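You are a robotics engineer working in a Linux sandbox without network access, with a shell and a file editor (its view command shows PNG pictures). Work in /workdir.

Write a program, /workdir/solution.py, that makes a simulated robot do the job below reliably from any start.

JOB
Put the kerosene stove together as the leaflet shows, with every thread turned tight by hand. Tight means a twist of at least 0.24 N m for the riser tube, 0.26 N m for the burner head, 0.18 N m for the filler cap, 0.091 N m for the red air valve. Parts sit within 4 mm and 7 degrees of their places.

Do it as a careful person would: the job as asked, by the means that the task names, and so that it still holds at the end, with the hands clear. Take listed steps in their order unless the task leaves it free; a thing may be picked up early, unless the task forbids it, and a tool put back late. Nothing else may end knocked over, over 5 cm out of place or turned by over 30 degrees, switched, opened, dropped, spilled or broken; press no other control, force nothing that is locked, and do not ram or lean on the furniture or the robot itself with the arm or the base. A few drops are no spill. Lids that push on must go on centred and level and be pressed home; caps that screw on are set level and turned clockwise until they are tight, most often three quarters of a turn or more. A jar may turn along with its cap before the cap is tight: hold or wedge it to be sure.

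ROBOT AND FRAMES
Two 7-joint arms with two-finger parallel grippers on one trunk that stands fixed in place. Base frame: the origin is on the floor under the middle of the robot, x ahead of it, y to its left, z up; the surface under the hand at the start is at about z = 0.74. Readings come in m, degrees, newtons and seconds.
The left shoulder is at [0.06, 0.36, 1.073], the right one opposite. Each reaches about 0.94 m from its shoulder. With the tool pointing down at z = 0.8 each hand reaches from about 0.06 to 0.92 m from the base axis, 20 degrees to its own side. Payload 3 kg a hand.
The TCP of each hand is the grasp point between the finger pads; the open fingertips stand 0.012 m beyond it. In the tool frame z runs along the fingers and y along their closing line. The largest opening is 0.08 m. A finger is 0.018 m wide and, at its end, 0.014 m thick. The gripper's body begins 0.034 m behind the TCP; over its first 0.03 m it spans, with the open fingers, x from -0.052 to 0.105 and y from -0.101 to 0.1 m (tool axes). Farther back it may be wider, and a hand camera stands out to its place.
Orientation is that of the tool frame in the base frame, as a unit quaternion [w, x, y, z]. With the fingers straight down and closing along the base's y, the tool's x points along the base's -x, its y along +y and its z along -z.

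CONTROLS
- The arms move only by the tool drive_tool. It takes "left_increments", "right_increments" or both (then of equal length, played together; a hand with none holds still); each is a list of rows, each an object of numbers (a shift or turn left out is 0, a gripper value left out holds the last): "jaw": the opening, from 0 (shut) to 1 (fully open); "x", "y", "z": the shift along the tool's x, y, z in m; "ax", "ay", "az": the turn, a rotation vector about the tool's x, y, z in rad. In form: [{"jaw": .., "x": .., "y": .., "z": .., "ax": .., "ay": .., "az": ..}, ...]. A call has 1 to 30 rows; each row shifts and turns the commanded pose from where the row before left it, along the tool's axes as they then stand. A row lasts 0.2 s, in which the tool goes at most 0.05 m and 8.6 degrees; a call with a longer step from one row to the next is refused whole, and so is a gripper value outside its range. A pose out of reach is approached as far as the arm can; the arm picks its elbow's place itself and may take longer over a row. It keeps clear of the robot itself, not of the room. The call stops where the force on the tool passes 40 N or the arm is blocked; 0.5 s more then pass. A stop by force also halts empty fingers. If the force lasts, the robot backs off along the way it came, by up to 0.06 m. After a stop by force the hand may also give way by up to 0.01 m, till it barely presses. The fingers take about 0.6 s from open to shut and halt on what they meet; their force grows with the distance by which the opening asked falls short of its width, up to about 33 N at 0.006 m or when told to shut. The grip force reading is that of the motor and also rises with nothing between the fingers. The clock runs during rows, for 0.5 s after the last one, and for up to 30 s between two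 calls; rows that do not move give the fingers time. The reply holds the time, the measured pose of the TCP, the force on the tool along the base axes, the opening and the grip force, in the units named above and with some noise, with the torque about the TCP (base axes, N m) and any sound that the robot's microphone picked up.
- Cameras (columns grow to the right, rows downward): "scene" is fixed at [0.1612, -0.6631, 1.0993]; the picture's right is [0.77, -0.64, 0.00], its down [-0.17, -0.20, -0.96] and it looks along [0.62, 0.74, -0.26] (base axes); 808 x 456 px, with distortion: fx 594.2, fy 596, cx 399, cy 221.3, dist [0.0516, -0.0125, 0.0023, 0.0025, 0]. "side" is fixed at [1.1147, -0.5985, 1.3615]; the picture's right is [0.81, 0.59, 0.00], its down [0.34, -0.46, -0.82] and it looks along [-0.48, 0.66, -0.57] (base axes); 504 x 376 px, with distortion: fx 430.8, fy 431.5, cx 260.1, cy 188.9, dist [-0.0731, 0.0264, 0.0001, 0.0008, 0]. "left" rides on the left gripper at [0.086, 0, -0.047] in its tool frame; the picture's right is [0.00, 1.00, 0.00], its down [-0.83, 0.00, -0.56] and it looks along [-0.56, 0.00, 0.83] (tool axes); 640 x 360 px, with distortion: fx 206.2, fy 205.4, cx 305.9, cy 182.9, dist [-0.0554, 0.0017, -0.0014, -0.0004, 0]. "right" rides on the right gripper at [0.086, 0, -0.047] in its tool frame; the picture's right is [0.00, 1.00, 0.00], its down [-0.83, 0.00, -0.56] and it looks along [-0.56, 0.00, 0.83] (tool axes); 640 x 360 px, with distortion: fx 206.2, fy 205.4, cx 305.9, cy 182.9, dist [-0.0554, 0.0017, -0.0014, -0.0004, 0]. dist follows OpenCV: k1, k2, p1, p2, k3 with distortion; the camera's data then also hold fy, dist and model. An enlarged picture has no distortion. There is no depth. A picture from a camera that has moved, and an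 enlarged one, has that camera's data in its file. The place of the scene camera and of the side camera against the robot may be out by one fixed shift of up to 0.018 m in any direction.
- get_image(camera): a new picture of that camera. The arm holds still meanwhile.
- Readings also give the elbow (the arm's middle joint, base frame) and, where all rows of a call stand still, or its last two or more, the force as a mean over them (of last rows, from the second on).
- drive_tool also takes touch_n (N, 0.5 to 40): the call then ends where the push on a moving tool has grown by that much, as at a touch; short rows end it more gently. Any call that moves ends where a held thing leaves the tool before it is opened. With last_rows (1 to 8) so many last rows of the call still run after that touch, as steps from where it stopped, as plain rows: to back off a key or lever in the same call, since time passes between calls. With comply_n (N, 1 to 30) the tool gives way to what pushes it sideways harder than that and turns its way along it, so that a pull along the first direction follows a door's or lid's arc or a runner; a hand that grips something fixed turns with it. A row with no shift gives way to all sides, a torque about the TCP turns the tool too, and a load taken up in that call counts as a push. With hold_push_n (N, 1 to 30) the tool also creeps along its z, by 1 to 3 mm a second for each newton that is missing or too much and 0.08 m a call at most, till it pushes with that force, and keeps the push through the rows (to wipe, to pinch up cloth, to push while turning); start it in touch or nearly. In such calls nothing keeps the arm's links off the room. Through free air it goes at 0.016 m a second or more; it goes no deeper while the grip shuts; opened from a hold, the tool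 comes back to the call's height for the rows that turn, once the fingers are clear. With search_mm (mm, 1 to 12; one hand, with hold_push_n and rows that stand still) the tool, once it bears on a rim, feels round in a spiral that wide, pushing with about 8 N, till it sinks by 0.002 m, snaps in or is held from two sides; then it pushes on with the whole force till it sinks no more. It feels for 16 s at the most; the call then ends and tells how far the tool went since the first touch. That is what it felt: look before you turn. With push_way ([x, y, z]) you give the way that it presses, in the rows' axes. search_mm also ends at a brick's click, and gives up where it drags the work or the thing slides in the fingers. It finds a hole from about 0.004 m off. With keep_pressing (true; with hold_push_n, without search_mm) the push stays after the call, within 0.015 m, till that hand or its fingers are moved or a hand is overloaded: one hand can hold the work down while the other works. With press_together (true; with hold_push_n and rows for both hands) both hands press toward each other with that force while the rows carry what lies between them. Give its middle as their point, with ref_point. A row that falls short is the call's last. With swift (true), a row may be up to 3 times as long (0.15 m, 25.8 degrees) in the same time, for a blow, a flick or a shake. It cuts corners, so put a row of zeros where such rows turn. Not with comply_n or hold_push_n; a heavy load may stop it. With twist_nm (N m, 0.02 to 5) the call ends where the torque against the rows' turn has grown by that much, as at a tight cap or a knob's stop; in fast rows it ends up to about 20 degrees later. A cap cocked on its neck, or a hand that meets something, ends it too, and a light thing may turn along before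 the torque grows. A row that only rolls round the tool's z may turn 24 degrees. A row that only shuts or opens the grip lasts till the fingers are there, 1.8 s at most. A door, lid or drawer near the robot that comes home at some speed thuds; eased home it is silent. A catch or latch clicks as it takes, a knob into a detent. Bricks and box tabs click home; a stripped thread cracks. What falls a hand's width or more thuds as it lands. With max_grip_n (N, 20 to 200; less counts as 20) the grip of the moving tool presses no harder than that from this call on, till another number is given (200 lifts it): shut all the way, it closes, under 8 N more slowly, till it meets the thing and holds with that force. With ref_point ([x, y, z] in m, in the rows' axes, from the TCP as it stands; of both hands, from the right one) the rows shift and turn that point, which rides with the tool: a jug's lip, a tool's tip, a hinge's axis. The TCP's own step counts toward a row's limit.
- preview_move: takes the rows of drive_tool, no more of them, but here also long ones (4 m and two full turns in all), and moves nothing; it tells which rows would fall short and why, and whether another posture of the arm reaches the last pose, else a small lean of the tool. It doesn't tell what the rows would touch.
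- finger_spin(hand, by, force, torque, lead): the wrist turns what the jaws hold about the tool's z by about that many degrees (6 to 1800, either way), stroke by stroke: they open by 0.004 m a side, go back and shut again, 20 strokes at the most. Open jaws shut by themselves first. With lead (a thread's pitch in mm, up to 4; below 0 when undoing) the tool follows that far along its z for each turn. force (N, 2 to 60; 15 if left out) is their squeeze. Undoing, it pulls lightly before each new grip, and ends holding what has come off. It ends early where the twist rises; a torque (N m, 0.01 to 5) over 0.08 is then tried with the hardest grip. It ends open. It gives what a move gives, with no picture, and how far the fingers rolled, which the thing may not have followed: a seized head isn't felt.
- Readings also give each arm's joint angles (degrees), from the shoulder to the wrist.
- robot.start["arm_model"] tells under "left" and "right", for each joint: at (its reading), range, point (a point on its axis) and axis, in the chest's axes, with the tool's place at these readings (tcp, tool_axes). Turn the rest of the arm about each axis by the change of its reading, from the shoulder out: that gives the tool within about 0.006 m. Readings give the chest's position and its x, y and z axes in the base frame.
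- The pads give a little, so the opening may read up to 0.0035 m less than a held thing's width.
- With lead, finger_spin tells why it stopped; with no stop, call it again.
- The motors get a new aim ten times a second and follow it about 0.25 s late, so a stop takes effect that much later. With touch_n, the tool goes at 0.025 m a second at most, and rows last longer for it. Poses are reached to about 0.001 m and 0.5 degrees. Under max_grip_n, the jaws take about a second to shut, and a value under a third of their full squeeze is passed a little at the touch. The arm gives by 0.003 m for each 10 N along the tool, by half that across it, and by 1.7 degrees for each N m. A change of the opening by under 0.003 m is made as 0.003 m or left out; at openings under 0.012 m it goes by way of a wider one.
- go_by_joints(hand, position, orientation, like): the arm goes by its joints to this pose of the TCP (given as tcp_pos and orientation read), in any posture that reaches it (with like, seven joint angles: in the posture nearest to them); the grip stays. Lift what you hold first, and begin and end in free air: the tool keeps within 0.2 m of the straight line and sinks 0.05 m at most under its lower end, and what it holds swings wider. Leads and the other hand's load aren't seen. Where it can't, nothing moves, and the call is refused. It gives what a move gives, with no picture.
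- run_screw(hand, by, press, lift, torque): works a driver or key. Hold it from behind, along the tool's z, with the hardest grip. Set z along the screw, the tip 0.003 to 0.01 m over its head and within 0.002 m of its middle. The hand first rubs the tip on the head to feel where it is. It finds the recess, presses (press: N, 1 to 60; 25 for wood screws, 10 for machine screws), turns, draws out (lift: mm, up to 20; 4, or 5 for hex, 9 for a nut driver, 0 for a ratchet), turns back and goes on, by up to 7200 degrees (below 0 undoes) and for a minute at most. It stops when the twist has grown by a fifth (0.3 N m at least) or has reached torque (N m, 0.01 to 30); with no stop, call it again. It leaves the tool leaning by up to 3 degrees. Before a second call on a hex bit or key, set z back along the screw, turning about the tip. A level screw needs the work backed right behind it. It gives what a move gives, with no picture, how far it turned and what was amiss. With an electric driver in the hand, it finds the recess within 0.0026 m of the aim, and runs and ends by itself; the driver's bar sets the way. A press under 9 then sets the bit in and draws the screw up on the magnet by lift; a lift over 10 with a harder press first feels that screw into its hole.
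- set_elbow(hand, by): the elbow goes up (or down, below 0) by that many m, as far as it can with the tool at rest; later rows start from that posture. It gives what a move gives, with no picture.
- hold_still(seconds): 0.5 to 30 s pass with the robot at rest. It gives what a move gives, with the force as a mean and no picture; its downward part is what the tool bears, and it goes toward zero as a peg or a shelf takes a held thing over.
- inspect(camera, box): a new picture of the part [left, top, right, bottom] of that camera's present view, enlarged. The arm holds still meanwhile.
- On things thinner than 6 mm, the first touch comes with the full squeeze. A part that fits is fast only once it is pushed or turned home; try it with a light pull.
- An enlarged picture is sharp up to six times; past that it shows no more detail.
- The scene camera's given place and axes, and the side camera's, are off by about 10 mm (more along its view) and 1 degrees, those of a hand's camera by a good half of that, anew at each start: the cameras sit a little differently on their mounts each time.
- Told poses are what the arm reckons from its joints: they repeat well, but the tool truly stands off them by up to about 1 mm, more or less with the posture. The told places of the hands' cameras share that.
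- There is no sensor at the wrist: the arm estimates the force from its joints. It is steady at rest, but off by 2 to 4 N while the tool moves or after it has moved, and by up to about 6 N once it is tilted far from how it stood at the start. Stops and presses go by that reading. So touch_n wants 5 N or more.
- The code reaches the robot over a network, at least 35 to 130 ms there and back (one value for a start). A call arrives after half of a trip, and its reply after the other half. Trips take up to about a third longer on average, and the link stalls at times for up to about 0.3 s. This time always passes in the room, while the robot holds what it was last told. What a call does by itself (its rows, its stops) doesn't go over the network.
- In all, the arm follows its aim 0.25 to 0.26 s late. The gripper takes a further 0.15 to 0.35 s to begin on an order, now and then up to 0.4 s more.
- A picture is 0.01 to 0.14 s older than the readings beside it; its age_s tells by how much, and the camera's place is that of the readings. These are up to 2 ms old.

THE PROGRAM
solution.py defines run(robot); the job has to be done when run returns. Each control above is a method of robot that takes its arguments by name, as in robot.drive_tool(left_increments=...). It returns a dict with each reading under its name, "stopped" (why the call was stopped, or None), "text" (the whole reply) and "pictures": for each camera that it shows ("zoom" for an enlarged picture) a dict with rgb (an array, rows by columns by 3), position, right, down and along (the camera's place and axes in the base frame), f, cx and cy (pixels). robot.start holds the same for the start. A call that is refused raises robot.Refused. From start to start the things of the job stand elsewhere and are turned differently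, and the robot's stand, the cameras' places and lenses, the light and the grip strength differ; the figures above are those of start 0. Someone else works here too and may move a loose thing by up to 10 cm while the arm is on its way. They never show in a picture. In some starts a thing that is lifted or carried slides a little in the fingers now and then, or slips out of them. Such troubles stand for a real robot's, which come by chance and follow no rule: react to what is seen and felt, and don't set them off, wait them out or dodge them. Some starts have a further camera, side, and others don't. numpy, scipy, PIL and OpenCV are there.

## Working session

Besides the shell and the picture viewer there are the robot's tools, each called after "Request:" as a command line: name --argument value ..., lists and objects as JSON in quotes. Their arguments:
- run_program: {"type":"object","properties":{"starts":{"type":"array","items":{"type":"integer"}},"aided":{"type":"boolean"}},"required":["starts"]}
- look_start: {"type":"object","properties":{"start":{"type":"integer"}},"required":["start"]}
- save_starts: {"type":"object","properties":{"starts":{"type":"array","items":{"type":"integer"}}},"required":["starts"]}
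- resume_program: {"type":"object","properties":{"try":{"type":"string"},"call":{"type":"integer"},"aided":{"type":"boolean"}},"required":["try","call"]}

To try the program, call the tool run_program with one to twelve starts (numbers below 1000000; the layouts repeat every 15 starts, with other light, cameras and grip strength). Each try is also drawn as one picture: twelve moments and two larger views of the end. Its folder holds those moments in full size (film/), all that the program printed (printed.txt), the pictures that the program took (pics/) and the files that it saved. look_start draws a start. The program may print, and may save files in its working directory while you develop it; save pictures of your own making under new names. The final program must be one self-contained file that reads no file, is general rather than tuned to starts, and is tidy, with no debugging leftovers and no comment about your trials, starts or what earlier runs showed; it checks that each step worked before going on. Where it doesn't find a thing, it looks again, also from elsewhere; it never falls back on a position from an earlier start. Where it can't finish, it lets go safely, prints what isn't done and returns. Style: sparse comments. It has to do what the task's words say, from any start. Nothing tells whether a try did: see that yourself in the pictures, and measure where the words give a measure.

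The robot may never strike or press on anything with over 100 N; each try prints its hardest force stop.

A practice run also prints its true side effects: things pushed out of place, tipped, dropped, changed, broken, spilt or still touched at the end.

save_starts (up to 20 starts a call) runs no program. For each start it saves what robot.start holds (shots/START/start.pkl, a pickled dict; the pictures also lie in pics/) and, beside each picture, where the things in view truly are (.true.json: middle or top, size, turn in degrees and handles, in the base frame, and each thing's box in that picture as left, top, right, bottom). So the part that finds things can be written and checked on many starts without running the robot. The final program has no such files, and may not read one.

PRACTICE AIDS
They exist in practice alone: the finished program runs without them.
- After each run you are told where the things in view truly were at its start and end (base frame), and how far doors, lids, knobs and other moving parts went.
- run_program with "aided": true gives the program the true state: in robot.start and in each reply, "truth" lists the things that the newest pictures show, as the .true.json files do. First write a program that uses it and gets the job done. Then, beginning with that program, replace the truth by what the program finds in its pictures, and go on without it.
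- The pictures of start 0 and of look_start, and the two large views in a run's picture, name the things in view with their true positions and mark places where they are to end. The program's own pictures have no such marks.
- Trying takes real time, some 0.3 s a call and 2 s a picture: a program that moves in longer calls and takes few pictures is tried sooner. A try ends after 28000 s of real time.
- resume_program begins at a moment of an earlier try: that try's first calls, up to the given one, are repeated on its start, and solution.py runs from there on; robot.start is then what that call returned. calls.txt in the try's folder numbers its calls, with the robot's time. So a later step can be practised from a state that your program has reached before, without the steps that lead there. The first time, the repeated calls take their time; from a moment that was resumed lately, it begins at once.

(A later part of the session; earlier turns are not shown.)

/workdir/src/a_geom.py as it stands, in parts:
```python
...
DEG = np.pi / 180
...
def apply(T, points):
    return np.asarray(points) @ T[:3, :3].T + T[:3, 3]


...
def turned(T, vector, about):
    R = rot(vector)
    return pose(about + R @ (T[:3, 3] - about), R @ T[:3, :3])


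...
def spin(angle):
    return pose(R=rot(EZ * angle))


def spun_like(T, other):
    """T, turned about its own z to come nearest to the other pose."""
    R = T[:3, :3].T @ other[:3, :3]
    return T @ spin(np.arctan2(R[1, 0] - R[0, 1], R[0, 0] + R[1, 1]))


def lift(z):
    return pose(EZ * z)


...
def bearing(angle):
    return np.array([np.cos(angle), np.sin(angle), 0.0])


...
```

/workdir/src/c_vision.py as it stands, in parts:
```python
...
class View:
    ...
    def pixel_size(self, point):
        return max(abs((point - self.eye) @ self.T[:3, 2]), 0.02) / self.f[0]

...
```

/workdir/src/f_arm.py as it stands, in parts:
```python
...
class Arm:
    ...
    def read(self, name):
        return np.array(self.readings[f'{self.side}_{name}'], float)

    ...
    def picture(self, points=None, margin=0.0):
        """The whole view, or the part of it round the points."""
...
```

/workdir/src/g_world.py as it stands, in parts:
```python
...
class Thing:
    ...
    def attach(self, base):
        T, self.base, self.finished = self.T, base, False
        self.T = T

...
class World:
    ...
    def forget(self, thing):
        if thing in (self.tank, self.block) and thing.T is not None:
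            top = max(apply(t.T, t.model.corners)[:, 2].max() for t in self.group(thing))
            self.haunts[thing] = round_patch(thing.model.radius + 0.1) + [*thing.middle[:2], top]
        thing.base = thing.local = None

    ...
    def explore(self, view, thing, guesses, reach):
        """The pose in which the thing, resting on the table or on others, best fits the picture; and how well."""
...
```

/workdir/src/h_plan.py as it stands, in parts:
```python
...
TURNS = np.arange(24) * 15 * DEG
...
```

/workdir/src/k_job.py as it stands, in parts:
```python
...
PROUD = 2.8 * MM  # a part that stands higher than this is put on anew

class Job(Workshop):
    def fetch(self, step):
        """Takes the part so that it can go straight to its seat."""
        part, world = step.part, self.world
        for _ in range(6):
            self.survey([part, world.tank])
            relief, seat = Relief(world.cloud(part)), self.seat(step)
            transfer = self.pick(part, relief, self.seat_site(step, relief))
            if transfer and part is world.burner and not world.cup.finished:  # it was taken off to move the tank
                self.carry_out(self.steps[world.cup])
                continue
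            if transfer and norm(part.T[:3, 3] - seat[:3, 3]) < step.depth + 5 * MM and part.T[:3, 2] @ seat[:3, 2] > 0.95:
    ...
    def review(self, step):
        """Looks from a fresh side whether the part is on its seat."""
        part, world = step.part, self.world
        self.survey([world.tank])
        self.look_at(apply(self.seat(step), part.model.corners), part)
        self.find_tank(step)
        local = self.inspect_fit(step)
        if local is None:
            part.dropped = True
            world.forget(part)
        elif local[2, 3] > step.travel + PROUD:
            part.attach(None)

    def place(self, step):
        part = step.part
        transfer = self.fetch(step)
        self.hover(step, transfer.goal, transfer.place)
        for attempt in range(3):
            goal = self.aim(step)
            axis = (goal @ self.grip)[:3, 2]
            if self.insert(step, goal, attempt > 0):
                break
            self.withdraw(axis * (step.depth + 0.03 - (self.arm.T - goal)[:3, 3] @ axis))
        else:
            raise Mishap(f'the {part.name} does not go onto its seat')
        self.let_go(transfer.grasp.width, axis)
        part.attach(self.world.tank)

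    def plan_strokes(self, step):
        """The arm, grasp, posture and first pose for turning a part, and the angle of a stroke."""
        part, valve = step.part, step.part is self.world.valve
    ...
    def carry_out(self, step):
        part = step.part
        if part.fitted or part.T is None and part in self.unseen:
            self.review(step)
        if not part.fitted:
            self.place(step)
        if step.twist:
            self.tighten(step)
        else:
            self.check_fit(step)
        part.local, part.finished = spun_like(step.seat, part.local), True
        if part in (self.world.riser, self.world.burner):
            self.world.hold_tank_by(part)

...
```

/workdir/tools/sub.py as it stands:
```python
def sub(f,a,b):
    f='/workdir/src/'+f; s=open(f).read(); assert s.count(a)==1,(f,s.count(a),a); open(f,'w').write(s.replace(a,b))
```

```bash
cd /workdir && cat src/c_vision.py
```

```text
# ---------------------------------------------------------------- measuring in pictures

MOUNT = pose([0.086, 0, -0.047], np.array([EY, -unit([0.8275, 0, 0.5614]), unit([-0.5614, 0, 0.8275])]).T)
WAYS = 8

# hues as a line through (red, blue) tones, their spread, and the darkest and lightest tone; all relative to the table
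PAINTS = {
    'table': ([(-0.05, 0), (0.06, 0)], 0.055, -1.1, 0.6),
    'black': ([(0.14, 0.02), (0.33, 0.05)], 0.08, -3, -0.3),
    'grey': ([(0.22, 0), (0.35, 0.03)], 0.07, -0.45, 2),
    'gauze': ([(0.2, -0.04), (0.35, -0.03)], 0.07, -1.0, 1),
    'steel': ([(0, 0), (0.35, 0.03), (0.25, -0.05), (0.6, -0.4)], 0.07, -1.0, 2),
    'blue': ([(-0.33, 0.27), (-0.1, 0.15), (-0.15, 0.3), (0.12, 0.19)], 0.07, -2, 1),
    'brass': ([(0.12, -0.35), (0.17, -0.7), (0.4, -0.65), (0.35, -0.3), (0.55, -0.8), (0.8, -1.6)], 0.11, -2, 2),
    'brown': ([(0.42, -0.24), (0.6, -0.4), (0.8, -0.65)], 0.1, -2, 0.3),
    'wood': ([(0.48, -0.27), (0.55, -0.4)], 0.08, -1.3, 0.5),
    'copper': ([(0.35, -0.12), (0.8, -0.36), (1.3, -0.8)], 0.11, -2, 2),
    'red': ([(0.65, 0.03), (1.0, -0.02), (1.45, -0.1)], 0.13, -2, 1),
    'paper': ([(0.25, 0.05), (0.35, -0.05), (0.45, -0.3)], 0.1, -0.5, 2),
}


class View:
    """A picture with its camera. `mount` is the true place of a hand camera on its tool, `told` the one that is given."""

    def __init__(self, picture, mount=MOUNT, told=MOUNT):
        axes = Rotation.from_matrix(np.array([picture[k] for k in ('right', 'down', 'along')]).T).as_matrix()
        self.tool = pose(picture['position'], axes) @ inv(told)
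        self.T = self.tool @ mount
        self.rgb = np.ascontiguousarray(picture['rgb'][..., :3])
        self.size = np.array(self.rgb.shape[1::-1])
        self.f = np.array([picture['f'], picture.get('fy', picture['f'])], float)
        self.c = np.array([picture['cx'], picture['cy']], float)
        self.dist = np.array(picture.get('dist', np.zeros(5)), float)
        self.slopes = self.maps = None
        self.blinds = []  # the hand itself
        self.table_tone = np.zeros(3)

    @property
    def eye(self):
        return self.T[:3, 3]

    def project(self, points):
        return lens_project(apply(inv(self.T), points), self.f, self.c, self.dist)

    def rays(self, pixels):
        K = np.array([[self.f[0], 0, self.c[0]], [0, self.f[1], self.c[1]], [0, 0, 1]])
        flat = cv2.undistortPoints(np.asarray(pixels, float).reshape(-1, 1, 2), K, self.dist)[:, 0]
        return unit(np.c_[flat, np.ones(len(flat))]) @ self.T[:3, :3].T

    def on_level(self, pixels, z):
        rays = self.rays(pixels)
        return self.eye + rays * ((z - self.eye[2]) / np.minimum(rays[:, 2], -1e-3))[:, None]

    def inside(self, pixels, margin=3):
        return ((pixels > margin) & (pixels < self.size - 1 - margin)).all(-1)

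    def pixel_size(self, point):
        return max(abs((point - self.eye) @ self.T[:3, 2]), 0.02) / self.f[0]

    def tones(self):
        """Logarithms of the brightness, of red over green and of blue over green."""
        r, g, b = cv2.split(np.log(cv2.GaussianBlur(self.rgb.astype(np.float32), (0, 0), 0.8) + 6))
        return cv2.merge([(r + g + b) / 3, r - g, b - g])

    def likeness(self, paint):
        """From 0 to 1: how much each pixel looks like the paint."""
        hues, spread, darkest, lightest = PAINTS[paint]
        light, u, v = np.moveaxis(self.tones - self.table_tone.astype(np.float32), -1, 0)
        chart = np.full((400, 400), 255, np.uint8)
        cv2.polylines(chart, [np.int32(np.array(hues) * 100 + 200)], False, 0)
        chart = np.exp(-0.5 * (cv2.distanceTransform(chart, cv2.DIST_L2, 5) / (100 * spread)) ** 2)
        near = cv2.remap(chart, u * 100 + 200, v * 100 + 200, cv2.INTER_LINEAR, borderMode=cv2.BORDER_REPLICATE)
        return near * np.clip(1 + 4 * np.minimum(light - darkest, lightest - light), 0, 1)

    def gradients(self):
        if self.slopes is None:
            r, g, b = cv2.split((self.rgb.astype(np.float32) / 255) ** 0.75 * 255)
            planes = [cv2.GaussianBlur(p, (0, 0), s) for p, s in
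                      (((r + g + b) / 3, 0.9), ((r - g) * 0.9, 1.3), ((r + g - 2 * b) * 0.4, 1.3))]
            self.slopes = [cv2.Sobel(cv2.merge(planes), cv2.CV_32F, dx, 1 - dx, scale=1 / 8) for dx in (1, 0)]
            self.grain = max(0.8, 2.2 * float(np.percentile(norm(self.slopes[0][::3, ::3]), 40)))
        return self.slopes

    def strength(self, ridge):
        ridge = np.maximum(ridge, 0)
        return ridge / (ridge + self.grain)

    def edge_maps(self, blur):
        """For each direction a map of how near a sharp edge across it is, less the clutter round about."""
        if self.maps is None:
            gx, gy = self.gradients()
            self.maps = []
            for k in range(WAYS):
                c, s = np.float32(np.cos(k * np.pi / WAYS)), np.float32(np.sin(k * np.pi / WAYS))
                across, along = norm(gx * c + gy * s), norm(gy * c - gx * s)
                self.maps.append(self.strength(across - cv2.GaussianBlur(across, (0, 0), 3) - 0.7 * along - 0.2 * self.grain))
        near = [cv2.GaussianBlur(m, (0, 0), blur) for m in self.maps]
        return np.array([(m - 0.7 * cv2.GaussianBlur(m, (0, 0), 3 * blur + 2)) * blur for m in near])

    def crossings(self, pixels, normals, reach):
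        """The three strongest edges along each normal: their offsets and strengths."""
        s = np.arange(-reach - 5, reach + 5.1, 0.5)
        tangents = normals[:, ::-1] * [1, -1]
        slopes = [0, 0]
        for aside in (-1.5, 0, 1.5):
            at = ((pixels + aside * tangents)[:, None] + s[:, None] * normals[:, None]).astype(np.float32)
            for k, g in enumerate(self.gradients()):
                slopes[k] = slopes[k] + cv2.remap(g, at, None, cv2.INTER_LINEAR, borderMode=cv2.BORDER_REPLICATE) / 3
        across, along = (norm(slopes[0] * v[:, :1, None] + slopes[1] * v[:, 1:, None]) for v in (normals, tangents))
        ridge = across - cv2.GaussianBlur(across, (31, 1), 6, sigmaY=0.01)
        left, mid, right = ridge[:, :-2], ridge[:, 1:-1], ridge[:, 2:]
        peak = (mid > left) & (mid >= right) & (np.abs(s[1:-1]) <= reach)
        strength = peak * self.strength(mid - 0.5 * along[:, 1:-1] - 0.2 * self.grain)
        offset = s[1:-1] + 0.25 * (left - right) / np.minimum(left - 2 * mid + right, -1e-9) * peak
        best = np.argsort(-strength, 1)[:, :3]
        return np.take_along_axis(offset, best, 1), np.take_along_axis(strength, best, 1)


def lens_project(local, f, c, dist):
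    depth = np.maximum(local[..., 2], 1e-3)
    x, y = local[..., 0] / depth, local[..., 1] / depth
    if dist.any():
        r2 = np.minimum(x * x + y * y, 5.0)
        g = 1 + dist[0] * r2 + dist[1] * r2 ** 2
        x, y = (x * g + 2 * dist[2] * x * y + dist[3] * (r2 + 2 * x * x),
                y * g + dist[2] * (r2 + 2 * y * y) + 2 * dist[3] * x * y)
    return np.stack([x, y], -1) * f + c


def hidden(points, eye, things):
    rays = unit(eye - points)
    out = np.zeros(len(points), bool)
    for model, T in things:
        out |= model.hit(apply(inv(T), points), rays @ T[:3, :3])[0] < norm(eye - points)
    return out


def within(points, things):
    """Which of the points have one and the same solid over and under them."""
    out = np.zeros(len(points), bool)
    for model, T in things:
        local, up = apply(inv(T), points), np.tile(unit(T[2, :3] + 0.02), (len(points), 1))
        for solid in model.solids:
            out |= np.isfinite(solid.hit(local, up) + solid.hit(local, -up))
    return out


def outline(view, model, T, others=(), spacing=5):
    """The model's visible edge points, with their pixels and their normals in the picture."""
    step = spacing * view.pixel_size(apply(T, model.centre))
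    points, tangents, outward, keep = model.edges(apply(inv(T), view.eye), step)
    points, tangents, outward = apply(T, points[keep]), tangents[keep] @ T[:3, :3].T, outward[keep] @ T[:3, :3].T
    pixels = view.project(points)
    keep = view.inside(pixels)
    keep[keep] = ~hidden(points[keep] + 0.15 * MM * outward[keep], view.eye, [(model, T), *others, *view.blinds])
    points, pixels = points[keep], pixels[keep]
    along = unit(view.project(points + 0.1 * MM * tangents[keep]) - pixels)
    return points, pixels, along[:, ::-1] * [1, -1]


def ways(normals):
    return np.round(np.arctan2(normals[:, 1], normals[:, 0]) * WAYS / np.pi).astype(int) % WAYS


def search(view, model, T, shifts, others=(), blur=2.0, maps=None):
    """How well the model's edges fit the picture at each of the shifts."""
    points, _, normals = outline(view, model, T, others)
    if len(points) < 10:
        return np.zeros(len(shifts))
    some = slice(None, None, len(points) // 250 + 1)
    maps = view.edge_maps(blur) if maps is None else maps
    scores = []
    for part in np.array_split(shifts, len(shifts) // 2000 + 1):
        pixels = view.project(points[some] + part[:, None])
        u, v = np.moveaxis(np.clip(np.round(pixels), 0, view.size - 1).astype(int), -1, 0)
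        scores.append((maps[ways(normals[some]), v, u] * view.inside(pixels, 0)).mean(1))
    return np.concatenate(scores)


def grid(reach, step, axes=np.eye(3)):
    ticks = [np.arange(-int(r / step), int(r / step) + 1) * step for r in reach]
    return np.stack(np.meshgrid(*ticks, indexing='ij'), -1).reshape(-1, 3) @ axes.T


def refine(views, model, T, slack, others=(), axes=np.eye(3), prior=None, widths=(3, 2, 1.3, 1)):
    """Fits the pose to the edges. `slack`: how far it may shift along and turn about the axes, from the prior."""
    prior = T if prior is None else prior
    about = apply(prior, model.centre)
    stiffness = np.diag(1 / np.asarray(slack, float) ** 2)
    quality = 0.0
    for width in widths:
        rows, centre = [], apply(T, model.centre)
        for view in views:
            points, pixels, normals = outline(view, model, T, others)
            if len(points) >= 10:
                grad = np.stack([((view.project(points + 1e-5 * a) - pixels) * normals).sum(1) / 1e-5 for a in np.eye(3)], 1)
                rows.append((np.c_[grad @ axes, np.cross(points - centre, grad) @ axes],
                             *view.crossings(pixels, normals, 3 * width + 1)))
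        if not rows:
            return T, 0.0
        J, offsets, strengths = map(np.concatenate, zip(*rows))
        drift = np.r_[(centre - about) @ axes, rotvec(T[:3, :3] @ prior[:3, :3].T) @ axes]
        x = np.zeros(6)
        for _ in range(5):
            like = strengths * np.exp(-0.5 * ((offsets - (J @ x)[:, None]) / width) ** 2)
            like /= like.sum(1, keepdims=True) + 0.25
            weight = min(1.0, 120 * len(rows) / len(J)) / width ** 2
            x = np.linalg.solve(weight * (J.T * like.sum(1)) @ J + stiffness,
                                weight * J.T @ (like * offsets).sum(1) - stiffness @ drift)
        quality = (strengths * np.exp(-0.5 * ((offsets - (J @ x)[:, None]) / 1.2) ** 2)).max(1).mean()
        T = shifted(turned(T, axes @ x[3:], centre), axes @ x[:3])
    return T, float(quality)


def locate(views, model, guesses, reach, slack, others=(), axes=np.eye(3), tries=3):
    """Searches round the guessed poses, then refines the best matches."""
    size = min(v.pixel_size(apply(guesses[0], model.centre)) for v in views)
    cells = np.prod([2 * r / size for r in reach if r > 0]) ** (1 / np.count_nonzero(reach))
    blur = float(np.clip(cells / (70 if np.count_nonzero(reach) < 3 else 22), 1.5, 6))
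    shifts = grid(reach, blur * size, axes)
    maps = [v.edge_maps(blur) for v in views]
    found = []
    for guess in guesses:
        scores = sum(search(v, model, guess, shifts, others, maps=m) for v, m in zip(views, maps))
        for _ in range(tries):
            k = scores.argmax()
            found.append((scores[k], shifted(guess, shifts[k])))
            scores[norm(shifts - shifts[k]) < 3.5 * blur * size] = -1
    found.sort(key=lambda f: -f[0])
    widths = (max(2.5, 1.3 * blur), 2, 1.3, 1)
    return max((refine(views, model, T, slack, others, axes, widths=widths) for _, T in found[:tries]), key=lambda f: f[1])


def best_third(view, model, T, slack, others):
    """Fits a thing that looks much the same after a third of a turn."""
    return max((refine([view], model, T @ spin(a * DEG), slack, others) for a in (0, 120, 240)), key=lambda f: f[1])


def sample(view, model, T, count=250):
    """Evenly spread points of the model as the camera sees it, their paints and the pixels that each stands for."""
    corners = view.project(apply(T, list(itertools.product(*zip(model.low, model.high)))))
    low, high = np.clip([corners.min(0), corners.max(0)], -view.size, 2 * view.size)
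    step = max(np.sqrt(np.prod(high - low) / (3 * count)), 0.5)
    pixels = np.mgrid[low[0]:high[0] + step:step, low[1]:high[1] + step:step].reshape(2, -1).T
    rays = view.rays(pixels)
    distance, which = model.hit(apply(inv(T), view.eye), rays @ T[:3, :3])
    on = which >= 0
    return view.eye + rays[on] * distance[on, None], np.array([s.paint for s in model.solids])[which[on]], step ** 2


def lookup(view, image, points, outside=0.0):
    pixels = view.project(points)
    u, v = np.moveaxis(np.clip(np.round(pixels), 0, view.size - 1).astype(int), -1, 0)
    return np.where(view.inside(pixels, 0), image[v, u], outside)


def covered(view, things, step=3):
    """Mask of the pixels in which one of the things is."""
    pixels = np.mgrid[step // 2:view.size[1]:step, step // 2:view.size[0]:step][::-1].transpose(1, 2, 0)
    rays = view.rays(pixels)
    mask = np.zeros(len(rays), np.uint8)
    for model, T in things:
        mask[np.isfinite(model.hit(apply(inv(T), view.eye), rays @ T[:3, :3])[0])] = 1
    return cv2.resize(mask.reshape(pixels.shape[:2]), tuple(view.size), interpolation=cv2.INTER_NEAREST)


def disc(radius):
    return cv2.getStructuringElement(cv2.MORPH_ELLIPSE, (2 * int(radius) + 1,) * 2)


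def grown(mask, pixels):
    return cv2.dilate(np.uint8(mask), disc(pixels)) > 0


def colour_fit(view, model, T, others=()):
    """The share of the model that is in view, and how well the colours there agree with it."""
    points, paints, _ = sample(view, model, T)
    seen = view.inside(view.project(points)) & ~hidden(points, view.eye, [*others, *view.blinds])
    if seen.sum() < 5:
        return 0.0, 0.0
    agree = sum(lookup(view, view.likeness(p), points[seen & (paints == p)]).sum() for p in set(paints[seen]))
    return seen.mean(), agree / seen.sum()


def unexplained(view, model, others):
    """For each of the model's paints, a map of how much a pixel speaks for it. Takes the known edges out of the view."""
    known, explained, edges = np.zeros((3, *view.size[::-1]), np.float32)
    solids = [(s, T) for m, T in [*others, *view.blinds] for s in m.solids]
    for paint in {s.paint for s, _ in solids}:
        mask = grown(covered(view, [(Model(s, folds=1), T) for s, T in solids if s.paint == paint]), 2)
        known, explained = np.maximum(known, mask), np.maximum(explained, mask * view.likeness(paint))
    for other, T in [*others, *view.blinds]:
        for pixel in outline(view, other, T, others, 2)[1]:
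            cv2.circle(edges, tuple(map(round, pixel)), 2, 1, -1)
    view.edge_maps(1)
    view.maps = [m * (1 - edges) for m in view.maps]
    odd = (1 - view.likeness('table')) * (1 - explained)
    return {s.paint: view.likeness(s.paint) * odd - 0.4 + 0.25 * known for s in model.solids}


def explore(view, model, guesses, reach, others, afloat=lambda T: 0.0):
    """Fits a thing that may lie any way: the best of the guessed poses give rise to ever closer ones.
    `reach`: how many pixels it may be from them; `afloat`: how far a pose is from resting on something."""
    colours, rng = unexplained(view, model, others), np.random.default_rng(len(guesses))
    layer, (width, height) = {paint: WAYS + k for k, paint in enumerate(colours)}, view.size

    def slide(T, offsets=np.zeros((1, 2), int), hiders=()):
        (_, pixels, normals), (points, paints, area) = outline(view, model, T, hiders), sample(view, model, T, 90)
        seen = view.inside(view.project(points)) & ~hidden(points, view.eye, hiders)
        if len(pixels) < 10 or seen.sum() < 5:
            return -1.0, T
        apart = np.unique(pixels // 5, axis=0, return_index=True)[1]
        some, scores, scale = apart[::len(apart) // 130 + 1], 0, view.pixel_size(apply(T, model.centre)) / model.radius
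        for layers, at, weight in ((ways(normals[some]), pixels[some], np.sqrt(5 * len(apart) * scale)),
                                   ([layer[p] for p in paints[seen]], view.project(points[seen]),
                                    0.8 * np.sqrt(area * seen.sum()) * scale)):
            cells = np.ravel_multi_index((layers, *np.int32(at + view.size).T[::-1]), maps.shape)
            scores = scores + weight * maps.ravel()[cells + (offsets @ [1, 3 * width])[:, None]].mean(1)
        centre = view.project(apply(T, model.centre))
        return scores.max(), turned(T, swing(*view.rays([centre, centre + offsets[scores.argmax()]])), view.eye)

    def merit(T):
        return slide(T, hiders=[*others, *view.blinds])[0] - 8 * max(afloat(T) - 0.08 * spread, 0)

    for spread in np.array([12, 7, 4, 2]) * DEG:
        blur = float(np.clip(model.radius * spread / view.pixel_size(apply(guesses[0], model.centre)) / 4, 1.5, 5))
        maps = np.pad(np.float32([*view.edge_maps(blur), *colours.values()]), [(0, 0), (height, height), (width, width)])
        offsets = np.int32(grid([*reach, 0], 1.5 * blur)[:, :2])
        slid = sorted((slide(T, offsets) for T in guesses), key=lambda found: -found[0])
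        best = []
        for T in sorted((T for _, T in slid[:30 + len(slid) // 6]), key=merit, reverse=True):
            if len(best) < 8 and all(norm(apply(T - B, [model.low, model.high] * EZ)).max() > spread * model.radius for B in best):
                best.append(T)
        guesses, reach = list(best), [5 * blur] * 2
        for T in best * 18:
            centre = apply(T, model.centre)
            T = turned(T @ spin(rng.uniform(0, 2 * np.pi) * (rng.random() < 0.3)), rng.normal(0, spread / 2, 3), centre)
            guesses.append(shifted(T, (centre - view.eye) * rng.normal(0, spread / 4)))
    slack = [0.1 * model.radius + 3 * MM] * 3 + [0.1] * 3
    return max((refine([view], model, T, slack, others, widths=(4, 3, 2, 1.3, 1)) for T in best), key=lambda f: merit(f[0]) + f[1] / 2)


def tumbled(view, model, top, count=800):
    """Poses of all kinds in the middle of the picture: on the table, or on something no higher than `top`."""
    rng, out = np.random.default_rng(count), []
    for R in Rotation.from_quat(rng.normal(size=(count, 4))).as_matrix():
        z = max(TABLE, TABLE + (top - TABLE) * rng.uniform(-0.6, 1)) - ((model.corners - model.centre) @ R[2]).min()
        out.append(pose(view.on_level([view.size / 2], min(z, view.eye[2] - 0.08))[0] - R @ model.centre, R))
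    return out
```

```bash
cd /workdir && cat runs/041_start133/printed.txt | head -30; ls runs/041_start133; cat dev/scen.py; cat dev/probe.py; cat dev/rec.py
```

```text
Mishap: the filler cap is not to be seen down on its seat.
Mishap: something on the table has moved.
Mishap: something on the table has moved.
Mishap: something on the table has moved.
Mishap: something on the table has moved.
Mishap: something on the table has moved.
Mishap: something on the table has moved.
Mishap: something on the table has moved.
Mishap: something on the table has moved.
Not done: filler cap, air valve, plunger, riser tube, spirit cup, burner head, inner flame cap, outer flame cap, wind guard, leg 1, leg 2, leg 3, pan ring.
calls.txt
film.png
printed.txt
solution.py
# dev: forces rarely used recoveries
SC=dict(rng=None,done=set()); PITCHES=[0, 25, -25, -40, -50]
_carry=Job.carry_out
def _scen(self,step):
    w,part=self.world,step.part
    if SC['rng'] is None: SC['rng']=np.random.default_rng(int(abs(w.tank.T[0,3])*1e7))
    SC.setdefault('off',min(norm(TANK0[0]-p) for p in ([.729,.013],[.704,.174]))<.008)
    if part not in SC['done'] and not SC['off']:
        SC['done'].add(part); r=SC['rng'].random()
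        if part is w.burner and r<0.5:
            dbg('SCENARIO drag with cup on'); a=SC['rng'].uniform(0,6.28)
            self.shift(w.tank,round_patch(0.02)+w.tank.T[:3,3]+bearing(a)*0.06)
        elif part in(w.valve,w.inner_cap,w.strainer,w.outer_cap,w.plunger) and r<0.22:
            dbg('SCENARIO nudge',part.name); self.survey([part]); PITCHES[:]=[-40,-50] if r<.11 else [-50]
            try: self.nudge(part)
            finally: PITCHES[:]=[0, 25, -25, -40, -50]
    return _carry(self,step)
_scen.__name__='carry_out'
Job.carry_out=_scen
TANK0=[None]; _prep=Job.prepare
def _prepare(self):
    if TANK0[0] is None: self.survey([self.world.tank]); TANK0[0]=self.world.tank.middle[:2]; TANK0[0]=np.array(TRUTH(self.world.tank)[0][:2])*MM
    return _prep(self)
_prepare.__name__='prepare'; Job.prepare=_prepare


Job.finished=property(lambda s:{t for t in s.steps if t.finished})
def _probe(self, *a):
    pass
Job.probe = _probe
_drive=Arm.call
def _stops(self,control,**k):
    r=_drive(self,control,**k); s=r.get('stopped')
    extra=[l for l in r['text'].split('\n') if re.search('sound|crack|thud|click|heard',l,re.I)]
    if extra or s and not re.search('torque grew|force on the tool changed',s): dbg('STOP',control,s,*extra)
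    return r
Arm.call=_stops
def save(job,tag):
    w=job.world; os.makedirs('ck',exist_ok=True)
    st=dict(tag=tag,things=[(t.local,t.base and t.base.name,t.certainty) for t in w.things],top=w.top,tight=[t.name for t in job.finished],home=job.block_home,arm=job.arm.side,out=[a.side for a in job.out],
            arms={s:(a.mount,a.table_tone,a.offset,a.lens) for s,a in job.arms.items()},readings={k:v for k,v in job.arm.readings.items() if k not in('pictures','truth')},calls=CALLS[0],told={s:a.told for s,a in job.arms.items()},dropped=[t.dropped for t in w.things])
    pickle.dump(st,open(f'ck/{CALLS[0]}.pkl','wb')); dbg('CHECKPOINT',tag)
_p = Job.persist
def _persist(s,task,*a,tries=0):
    if not s.held: save(s,task.__name__+' '+(a[0].part.name if a and isinstance(a[0],Step) else ''))
    return _p(s,task,*a,tries=min(tries or 9,TRIES))
TRIES=9
Job.persist=_persist
_t=Job.tighten
def _tighten(s,step): save(s,'tighten '+step.part.name); return _t(s,step)
Job.tighten=_tighten
def load(robot,path):
    st=pickle.load(open(path,'rb')); CALLS[0]=st['calls']
    real=robot.start
    class Proxy:
        start=dict(st['readings'],pictures={s:v[3] for s,v in st['arms'].items()})
        def __getattr__(self,k): return getattr(robot,k)
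    job=Job(Proxy()); w=job.world; by={t.name:t for t in w.things}
    for t,(local,base,c) in zip(w.things,st['things']): t.local,t.base,t.certainty=local,by.get(base),c
    w.top=st['top']; w.leaflet_views=[None]*4; [setattr(by[n],'finished',True) for n in st['tight']]; job.block_home=st['home']
    job.arm=job.arms[st['arm']]; job.out={job.arms[s] for s in st['out']}
    for s,(m,tone,off,_) in st['arms'].items(): a=job.arms[s]; a.mount,a.table_tone,a.offset=m,tone,off; a.told=st.get('told',{}).get(s,MOUNT)
    for t,d in zip(w.things,st.get('dropped',[])): t.dropped=d
    for t in (w.riser,w.burner):
        if t in job.finished: w.hold_tank_by(t)
    return job
def resume(robot,path,last=None):
    job=load(robot,path)
    for step in job.steps.values():
        if step.part not in job.finished and not job.persist(job.carry_out,step) or step.part.name==last: break
    else:
        if job.block_home is not None: job.persist(job.return_block)
        job.persist(job.park)
    print([s.part.name for s in job.steps.values() if s.part not in job.finished])


# dev: log and overlays
import pickle, time, os, re
np.set_printoptions(precision=2,suppress=True,linewidth=200,legacy='1.25')
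CALLS=[0]; CLOCK=[0]; T0=time.time(); NV=[0]
_call=Arm.call
def _count(self,control,**k):
    r=_call(self,control,**k); CALLS[0]+=1; CLOCK[0]=r.get('clock',CLOCK[0]); return r
Arm.call=_count
def dbg(*a,view=None):
    tag=''
    if view:
        v,things,others=view; NV[0]+=1; tag=f'[v{NV[0]}]'; os.makedirs('v',exist_ok=True)
        im=(255*(v.rgb[:,:,::-1]/255.)**0.75).astype('uint8')
        for m,T in things:
            for u,w in outline(v,m,T,others,7)[1]: cv2.circle(im,(int(round(u*4)),int(round(w*4))),4,(255,0,255),-1,cv2.LINE_AA,2)
        cv2.imwrite(f'v/{NV[0]}.jpg',im)
        with open(f'v/{NV[0]}.pkl','wb') as f: pickle.dump(dict(rgb=v.rgb,T=v.T,tool=v.tool,f=v.f,c=v.c,dist=v.dist,tone=v.table_tone,things=[T for m,T in things],others=[(MODELNAME(m),T) for m,T in others],name=MODELNAME(things[0][0]),opening=OPEN[0]),f)
    with open('log.txt','a') as f: print(re.sub(r' +',' ',' '.join(map(str,(f'#{CALLS[0]} {CLOCK[0]:.0f}s/{time.time()-T0:.0f}',*a,tag)))).replace('[ ','[').replace('array',''),file=f)
MODELNAME=lambda m: next((k for k,v in globals().items() if v is m),None)
OPEN=[0]
_view=Arm.view
def _rec(self,p): OPEN[0]=self.opening; return _view(self,p)
Arm.view=_rec
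TRUE={}; TN={'tank':'stove tank','strainer':'fuel strainer','plunger':'pump plunger','spirit cup':'copper spirit cup','air valve':'red air valve'}
_call2=Arm.call
def _truth(self,control,**k):
    r=_call2(self,control,**k); seen={}
    for t in r.get('truth') or []: seen.setdefault(t['name'],[]).append((*np.round(np.array(t['centre'])*1000).astype(int).tolist(),t['tilt']))
    TRUE.update(seen); return r
Arm.call=_truth
TRUTH=lambda t: TRUE.get('stove leg' if t.name.startswith('leg') else TN.get(t.name,t.name))
```

```bash
cd /workdir && python3 - <<'E'
exec(open('tools/sub.py').read())
sub('k_job.py','''class Job(Workshop):
    def fetch''','''class Job(Workshop):
    placed = None  # the part that was let go on its seat and has yet to be found in order there

    def fetch''')
sub('k_job.py','''            part.dropped = True
            world.forget(part)
        elif local[2, 3] > step.travel + PROUD:
            part.attach(None)

    def place(self, step):
        part = step.part
        transfer = self.fetch(step)
''','''            part.dropped = True
            world.forget(part)
            self.find_askew(step)
        elif local[2, 3] > step.travel + PROUD:
            part.attach(None)

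    def find_askew(self, step):
        part, seat = step.part, self.seat(step) @ lift(step.depth / 2)
        view = self.picture(apply(seat, part.model.corners), 0.015)
        tilts = [bearing(a) * tilt * DEG for a in TURNS[::3] for tilt in (4, 12, 25)]
        turns = TURNS[:12:3] if part is self.world.valve else [0]
        guesses = [turned(seat @ spin(a), tilt, seat[:3, 3]) for a in turns for tilt in tilts]
        T, edges = self.world.explore(view, part, guesses, [0.015 / view.pixel_size(seat[:3, 3])] * 2)
        if edges > 0.33:
            part.T = T

    def place(self, step):
        part = step.part
        transfer = self.fetch(step)
        self.placed = None
''')
sub('k_job.py','''        part.attach(self.world.tank)

    def plan_strokes''','''        part.attach(self.world.tank)
        self.placed = part

    def plan_strokes''')
sub('k_job.py','''        if part.fitted or part.T is None and part in self.unseen:''','''        if part.fitted or part is self.placed or part.T is None and part in self.unseen:''')
sub('k_job.py','''        part.local, part.finished = spun_like(step.seat, part.local), True
''','''        part.local, part.finished, self.placed = spun_like(step.seat, part.local), True, None
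''')
E
cat src/b_models.py; cat src/f_arm.py; grep -n "^def \|^class \|^[A-Z_]* = " src/a_geom.py src/h_plan.py | head -80
```

```text
# ---------------------------------------------------------------- the stove and the hand (mm)

TABLE = 0.74
SOCKETS = [pose(bearing(a * DEG) * 88.2 * MM) @ lift(75.6 * MM) for a in (30, 150, 270)]
NECK = pose(bearing(210 * DEG) * 54.2 * MM) @ lift(100.7 * MM)
PUMP = spin(330 * DEG) @ pose([83.4 * MM, 0, 111.1 * MM], rot(EY * 40 * DEG))
BOSS = lift(88.8 * MM)


def mouth(outer, inner, depth):
    return [(outer, -0.6), (outer - 0.6, 0), (inner, 0), (inner, -depth), (0, -depth)]


def capped(radius, height, bevel):
    return [(radius, height - bevel), (radius - bevel, height)]


TANK = Model(
    Lathe('brass', [(0, 14), (75, 14), (77.7, 14.7), (79.3, 16.4), (79.9, 19), (79.9, 58.2), (79.2, 60.9), (77.4, 63.2),
                    (74.9, 64.9), (68, 69), (60, 72.8), (45, 76.6), (30, 79.6), (13, 81.3), (0, 81.5)]),
    Lathe('brass', [(0, -10), (14, -10), (14, 0), (4.55, 0), *capped(4.55, 10.9, 0.9), (0, 10.9)], BOSS),
    Lathe('brass', [(0, -35), (11.45, -35), *mouth(11.45, 7.66, 22)], NECK),
    Lathe('brass', [(0, -60), (10.4, -60), *mouth(10.4, 7.25, 38)], PUMP),
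    *(Lathe('brass', [(0, -75.6), (9.6, -75.6), (9.6, -71.6), (8.45, -66.6), *mouth(8.45, 4.72, 28)], T) for T in SOCKETS),
    folds=1)
STRAINER = Model(
    Lathe('gauze', [(0, 0), (7.05, 0), (7.05, 14), (0, 14)]),
    Lathe('gauze', [(0, 14), (10.5, 14), (10.5, 23), (7.5, 23), (7.5, 22.9), (0, 22.9)]))
FILLER_CAP = Model(
    Lathe('brass', [(12, 0), (16.35, 0), *capped(16.35, 24, 1.5), (2.35, 24), *capped(2.35, 32, 0.7), (0, 32), (0, 20), (12, 20)]))
VALVE = Model(
    Lathe('red', [(2.8, 0), (5.8, 0), (5.8, 9), (2.8, 9)]),
    *(Convex('red', [(x, y, z) for y in (-1.75, 1.75) for x, z in ((4, 0.4), (13.8, 8.8), (13.9, 13), (9.1, 15.7), (4, 6.6))],
             spin(a)) for a in (0, np.pi)),
    folds=2)
PLUNGER = Model(
    Lathe('brown', [(0, 0), (5.3, 0), (6.85, 1.5), (6.85, 32), (0, 32)]),
    Lathe('brass', [(0, 32), (12, 32), (12, 40.1), (2.45, 40.1), (2.45, 50), (0, 50)]),
    Lathe('black', [(0, 50), (6.5, 50), (9.45, 52.2), (9.45, 61.8), (7, 65.1), (0, 65.1)]))
RISER = Model(
    Lathe('brass', [(5.1, 0), (12.2, 0), (12.9, 0.7), (12.9, 14.4), (12.3, 14.8), (12.9, 15.2), (12.9, 26.2), (3.9, 26.2),
                    *capped(3.9, 41.2, 1), (0, 41.2), (0, 14), (5.1, 14)]))
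SPIRIT_CUP = Model(Lathe('copper', [(4.6, 0), (25.1, 0), (25.1, 12), (22.5, 12), (22.5, 2.9), (4.6, 2.9)]))
BURNER = Model(
    Lathe('brown', [(4.5, 0), (9.3, 0), (9.3, 20), (22, 30), (29.1, 30), (29.1, 33), (23.55, 33), *capped(23.55, 44, 1.5),
                    (15.5, 44), *capped(15.5, 50, 1.5), (0, 50), (0, 14), (4.5, 14)]),
    Lathe('brass', [(0, 50), (6.1, 50), *capped(6.1, 60, 1.2), (0, 60)]))
INNER_CAP = Model(Lathe('steel', [(6.8, 0), (10.5, 0), *capped(10.5, 15.1, 1.5), (0, 15.1), (0, 12), (6.8, 12)]))
OUTER_CAP = Model(Lathe('black', [(16.3, 0), (19.7, 0), *capped(19.7, 27, 1.55), (0, 27), (0, 24), (16.3, 24)]))
WIND_GUARD = Model(Lathe('blue', [(25.2, 0), (28.7, 0), *capped(28.7, 33.9, 0.6), (25.2, 33.9)]))
LEG = Model(
    Lathe('steel', [(0, 0), (4.6, 0), (4.6, 146), (7.5, 149.8), (7.5, 153), (2.96, 153), (2.96, 158), (0.9, 162), (0, 162)]))
PAN_RING = Model(
    Lathe('black', [(60.1, 0), (78.1, 0), (78.1, 9.6), (60.1, 9.6)]),
    *(Lathe('black', [(4.3, 0), (12.9, 0), (12.9, 9.5), (4.3, 9.5)], pose(T[:3, 3] * [1, 1, 0])) for T in SOCKETS),
    *(block('black', (36.5, 76), (-2.9, 2.9), (2.3, 14.6), spin(a * DEG)) for a in (90, 210, 330)),
    folds=3)
SLOTS = [pose([x * MM, 0, 7 * MM]) for x in (-100, -55, -10)]
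HOLE_DEPTH = 19.5 * MM
BLOCK = Model(
    block('wood', (-125, 125), (-30, 30), (0, 26.5)),
    *(Lathe('black', [(0, 26.4), (r, 26.4), (r, 26.6), (0, 26.6)], pose(EX * x * MM)) for x, r in ((35, 7.5), (92, 10.3))),
    folds=1)
LEAFLET = Model(
    Convex('paper', [(x, y, z) for y in (-210, 210) for x, z in ((0, 1.5), (2, 0), (191, 265), (193, 263.5))]),
    Convex('paper', [(x, y, z) for y in (-145, 145) for x, z in ((8, 0), (185, 0), (185, 2), (8, 2))]),
    folds=1)


def fingers(opening):
    """Both fingers in the tool's frame."""
    sections = ([(8.76, -6.57, 0, 9.41), (8.76, 8.42, 0, 9.41), (7.63, 9.55, 0, 9.41)],
                [(8.79, -6.57, 9.41, 14.44), (8.79, 8.42, 9.41, 14.18), (7.66, 9.55, 9.41, 14.18)],
                [(8.87, -6.57, 7.71, 15.4), (10.69, -27, 19.48, 27.21)])
    return Model(*(Convex('black', [(s * x, y, z) for x, z, *ys in section for y in ys for s in (-1, 1)],
                          pose([0.92 * MM, 0, 0.2 * MM]) @ spin(a) @ pose(EY * opening / 2))
                   for section in sections for a in (0, np.pi)), folds=1)


# boxes round the hand, as x, y and z spans in the tool's frame
PALM = [((-23, 23), (-102, 102), (-60, -34)), ((-32, 32), (-104, 104), (-122, -60)), ((-53, -30), (-22, 22), (-83, -46))]
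CAMERA_AND_WRIST = [((72, 107), (-14, 14), (-84, -48)), ((20, 80), (-7, 7), (-104, -64)),
                    ((-27, 27), (-98, 98), (-158, -114)), ((-42, 42), (-42, 42), (-290, -114))]


def hand_boxes(opening):
    half = opening / 2 / MM
    finger = [((-9, 9), (half, half + 15), (-6, 12.5)), ((-10, 10), (half + 6, half + 21), (-17, -6)),
              ((-11, 11), (half + 12, half + 28), (-34, -17))]
    return np.array([*finger, *((x, (-y[1], -y[0]), z) for x, y, z in finger), *PALM, *CAMERA_AND_WRIST]) * MM


@functools.lru_cache(8)
def hand_in_view(opening):
    """What of the hand hides things from its own camera."""
    return Model(*fingers(opening).solids, *(block('grey', *b) for b in [*hand_boxes(opening)[[2, 5]] / MM, PALM[0]]))


# ---------------------------------------------------------------- driving one arm

FULL_OPENING = 0.08


class Mishap(Exception):
    """A step did not go as planned and has to be thought out again."""


class Slip(Mishap):
    """The held thing has got away from the fingers."""


class Bump(Mishap):
    """The hand has met something where nothing should be."""


class Cornered(Mishap):
    """There is no room for the hand."""


def rows_to(start, goal, length, turn=7 * DEG, about=np.zeros(3)):
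    """Rows from start to goal. The point `about` (tool frame) goes straight."""
    w = rotvec(start[:3, :3].T @ goal[:3, :3])
    count = int(max((norm(apply(goal - start, about)) + norm(np.cross(w, about))) / length, norm(w) / turn)) + 1
    path = between(start, goal, count, about)
    return [dict(zip(('x', 'y', 'z', 'ax', 'ay', 'az'), map(float, [*(inv(p) @ q)[:3, 3], *w / count])))
            for p, q in zip(path, path[1:])]


def pause(count):
    return [{'x': 0.0}] * count


class Arm:
    def __init__(self, robot, readings, side):
        self.robot, self.readings, self.side = robot, readings, side
        chest = pose(readings['chest position'], np.array(readings['chest axes']).T)
        self.chain = Chain(readings['arm_model'][side], chest)
        self.lens = readings['pictures'][side]
        self.mount, self.still = MOUNT, False
        self.table_tone = np.array([4.6, -0.29, -0.03])
        self.offset = np.zeros(3)  # from the told place of the tool to the one that its pictures give
        told = inv(self.T) @ View(self.lens).T
        self.told = told if norm(apply(told - MOUNT, [0 * EZ, 0.1 * EZ])).max() > 2.3 * MM else MOUNT

    def call(self, control, **arguments):
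        try:
            reply = getattr(self.robot, control)(**arguments)
        except self.robot.Refused as refusal:
            raise Mishap(f'{control} was refused: {refusal}') from None
        self.readings.update(reply)
        self.still = control in ('get_image', 'inspect')
        return reply

    def read(self, name):
        return np.array(self.readings[f'{self.side}_{name}'], float)

    @property
    def T(self):
        return pose(self.read('tcp_pos') + self.offset, Rotation.from_quat(np.roll(self.read('orientation'), -1)).as_matrix())

    @property
    def q(self):
        return self.read('joint angles') * DEG

    @property
    def opening(self):
        return float(self.read('opening'))

    def drive(self, rows, **options):
        """Plays the rows; returns why they were stopped, if they were."""
        for k in range(0, len(rows), 30):
            stopped = self.call('drive_tool', **{f'{self.side}_increments': rows[k:k + 30]}, **options)['stopped']
            if stopped:
                return stopped
        return None

    def move(self, goal, length=0.03, turn=7 * DEG, about=np.zeros(3), wait=0, **options):
        return self.drive(rows_to(self.T, goal, length, turn, about) + pause(wait), **options)

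    def rest(self):
        if not self.still:
            self.drive(pause(3))

    def settle(self, goal, tolerance=0.3 * MM, about=np.zeros(3)):
        """Corrects the pose until the point `about` is where it should be."""
        for _ in range(4):
            if norm(apply(self.T, about) - apply(goal, about)) < tolerance and norm(rotvec(self.T[:3, :3].T @ goal[:3, :3])) < DEG:
                break
            self.move(goal, 0.01, about=about, wait=2)

    def go(self, goal, q):
        quaternion = np.roll(Rotation.from_matrix(goal[:3, :3]).as_quat(), 1)
        try:
            return self.call('go_by_joints', hand=self.side, position=(goal[:3, 3] - self.offset).tolist(),
                             orientation=quaternion.tolist(), like=(q / DEG).tolist())['stopped']
        except Mishap as refusal:
            dbg('REFUSED', refusal)  #D
            return self.trace(q)

    def trace(self, q):
        """Takes the tool along the way that the joints would take to q, at an even pace."""
        way = self.chain.forward(np.linspace(self.q, q, 9))[0]
        count = max(8 * norm(np.diff(way[:, :3, 3], axis=0)).max() / 0.03,
                    8 * norm(rotvec(way[1:, :3, :3] @ way[:-1, :3, :3].transpose(0, 2, 1))).max() / (7 * DEG))
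        way = self.chain.forward(np.linspace(self.q, q, int(count) + 2))[0]
        return self.drive([row for a, b in zip(way, way[1:]) for row in rows_to(a, b, 0.04, 8 * DEG)])

    def jaw(self, opening, **options):
        self.drive([{'jaw': float(np.clip(opening / FULL_OPENING, 0, 1))}], **options)

    def camera(self):
        whole = View(self.lens, self.mount)
        whole.T = self.T @ self.mount
        return whole

    def sees(self, point):
        whole = self.camera()
        return norm(point - whole.eye) < 0.48 and whole.inside(whole.project(point), 35)

    def picture(self, points=None, margin=0.0):
        """The whole view, or the part of it round the points."""
        if points is None:
            return self.view(self.call('get_image', camera=self.side)['pictures'][self.side])
        whole = self.camera()
        pixels = np.clip(whole.project(points), 0, whole.size)
        span = np.ptp(pixels, axis=0) + 2 * margin / whole.pixel_size(np.mean(points, 0))
        size = whole.size * np.clip((span / whole.size).max(), 1 / 6, 1)
        corner = np.clip((pixels.min(0) + pixels.max(0) - size) / 2, 0, whole.size - size)
        box = [*map(float, corner), *map(float, corner + size)]
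        return self.view(self.call('inspect', camera=self.side, box=box)['pictures']['zoom'])

    def view(self, picture):
        view = View(picture, self.mount, self.told)
        self.offset = view.tool[:3, 3] - self.read('tcp_pos')
        view.blinds = [(hand_in_view(round(self.opening, 4)), view.tool)]
        if 'dist' in picture and np.any(picture['dist']):
            teal = (view.tones[..., 1] < -0.16) & (np.abs(view.tones[..., 2] + 0.03) < 0.15)
            if teal.mean() > 0.08:
                self.table_tone = np.median(view.tones[teal], 0)
        view.table_tone = self.table_tone
        return view

    def calibrate(self):
        """Finds how the camera sits on the hand, from pictures of the fingers."""
        self.mount = MOUNT
        for opening, reach, sides in ((0.04, 12 * MM, [0]), (FULL_OPENING, 2 * MM, [-1, 1])):
            self.jaw(opening)
            self.drive(pause(2))
            model = fingers(opening)
            views = [self.picture(apply(self.T, model.cloud[model.cloud[:, 1] * s >= 0]), reach + 2 * MM) for s in sides]
            for view in views:
                view.T, view.blinds = self.mount, []
            F, quality = locate(views, model, [EYE], np.array([1, 1, 2]) * reach, [reach] * 3 + [1.2 * DEG] * 3,
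                                axes=MOUNT[:3, :3], tries=5)
            self.mount = inv(F) @ self.mount
        dbg('calibrated', self.side, round(quality, 2), (self.mount - MOUNT)[:3, 3] / MM, rotvec(self.mount[:3, :3] @ MOUNT[:3, :3].T) / DEG)  #D
        if quality < 0.3:
            self.move(turned(shifted(self.T, EZ * 0.03), EZ * 25 * DEG, self.T[:3, 3]))
            raise Mishap(f'the {self.side} fingers are not to be made out')
src/a_geom.py:17:MM = 1e-3
src/a_geom.py:18:DEG = np.pi / 180
src/a_geom.py:20:EYE = np.eye(4)
src/a_geom.py:25:def norm(v):
src/a_geom.py:29:def unit(v):
src/a_geom.py:34:def rot(vector):
src/a_geom.py:38:def rotvec(R):
src/a_geom.py:42:def pose(p=(0, 0, 0), R=None):
src/a_geom.py:53:def apply(T, points):
src/a_geom.py:57:def shifted(T, by):
src/a_geom.py:63:def turned(T, vector, about):
src/a_geom.py:68:def between(start, goal, count, about=np.zeros(3)):
src/a_geom.py:75:def spin(angle):
src/a_geom.py:79:def spun_like(T, other):
src/a_geom.py:85:def lift(z):
src/a_geom.py:89:def angle_between(a, b):
src/a_geom.py:93:def swing(a, b):
src/a_geom.py:101:def heading(v):
src/a_geom.py:105:def bearing(angle):
src/a_geom.py:109:def wrap(angle, period=2 * np.pi):
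src/a_geom.py:115:class Lathe:
src/a_geom.py:186:def revolve(rz, phi):
src/a_geom.py:190:class Convex:
src/a_geom.py:230:def block(paint, xs, ys, zs, T=EYE):
src/a_geom.py:234:def thin(points, step):
src/a_geom.py:238:class Model:
src/h_plan.py:5:TURNS = np.arange(24) * 15 * DEG
src/h_plan.py:7:STAND_OFF = 0.07
src/h_plan.py:8:PALM_SWEEP = 0.13  # how far from its axis a turning hand needs room
src/h_plan.py:9:BERTHS = np.array([1, 2.5, 4.5, 9, 16, 26]) * MM
src/h_plan.py:10:HAND = ((slice(0, 6), 4 * MM, 0), (slice(6, 11), 10 * MM, 2), (slice(11, 13), 14 * MM, 3))  # boxes, spacing of points, berth
src/h_plan.py:11:MARGINS = np.concatenate([[BERTHS[berth]] * (boxes.stop - boxes.start) for boxes, _, berth in HAND])
src/h_plan.py:15:NO_TRANSFER = Transfer(np.inf)
src/h_plan.py:16:FIST = Grasp(0, EYE, -12 * MM, 0, None)  # shut even when ajar
src/h_plan.py:19:def ajar(width):
src/h_plan.py:23:def backing(T):
src/h_plan.py:28:def over_table(tools, opening):
src/h_plan.py:36:def hand_points(opening):
src/h_plan.py:40:class Relief:
src/h_plan.py:77:def grasps(model, grips, *fixtures):
src/h_plan.py:108:class Site:
src/h_plan.py:150:def spun(thing, aside=np.zeros(3)):
src/h_plan.py:158:def shortlist(thing, *sites):
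src/h_plan.py:169:def transfers(arms, thing, source, goal=None):
src/h_plan.py:184:def cheapest(options):
src/h_plan.py:189:def room_for(transfer):
src/h_plan.py:198:def underside(points):
src/h_plan.py:203:def resting(thing, rest, spot, tilt=0.0):
src/h_plan.py:210:def scrapes(tree, poses, model):
src/h_plan.py:217:def pushed(thing, point, way, count=8):
src/h_plan.py:227:def strokes_past(thing):
src/h_plan.py:238:def way_gaps(arm, a, b, relief, load, berth):
src/h_plan.py:247:def raised(arm, q, level, relief, load):
src/h_plan.py:261:def route(arm, q, relief, load):
```

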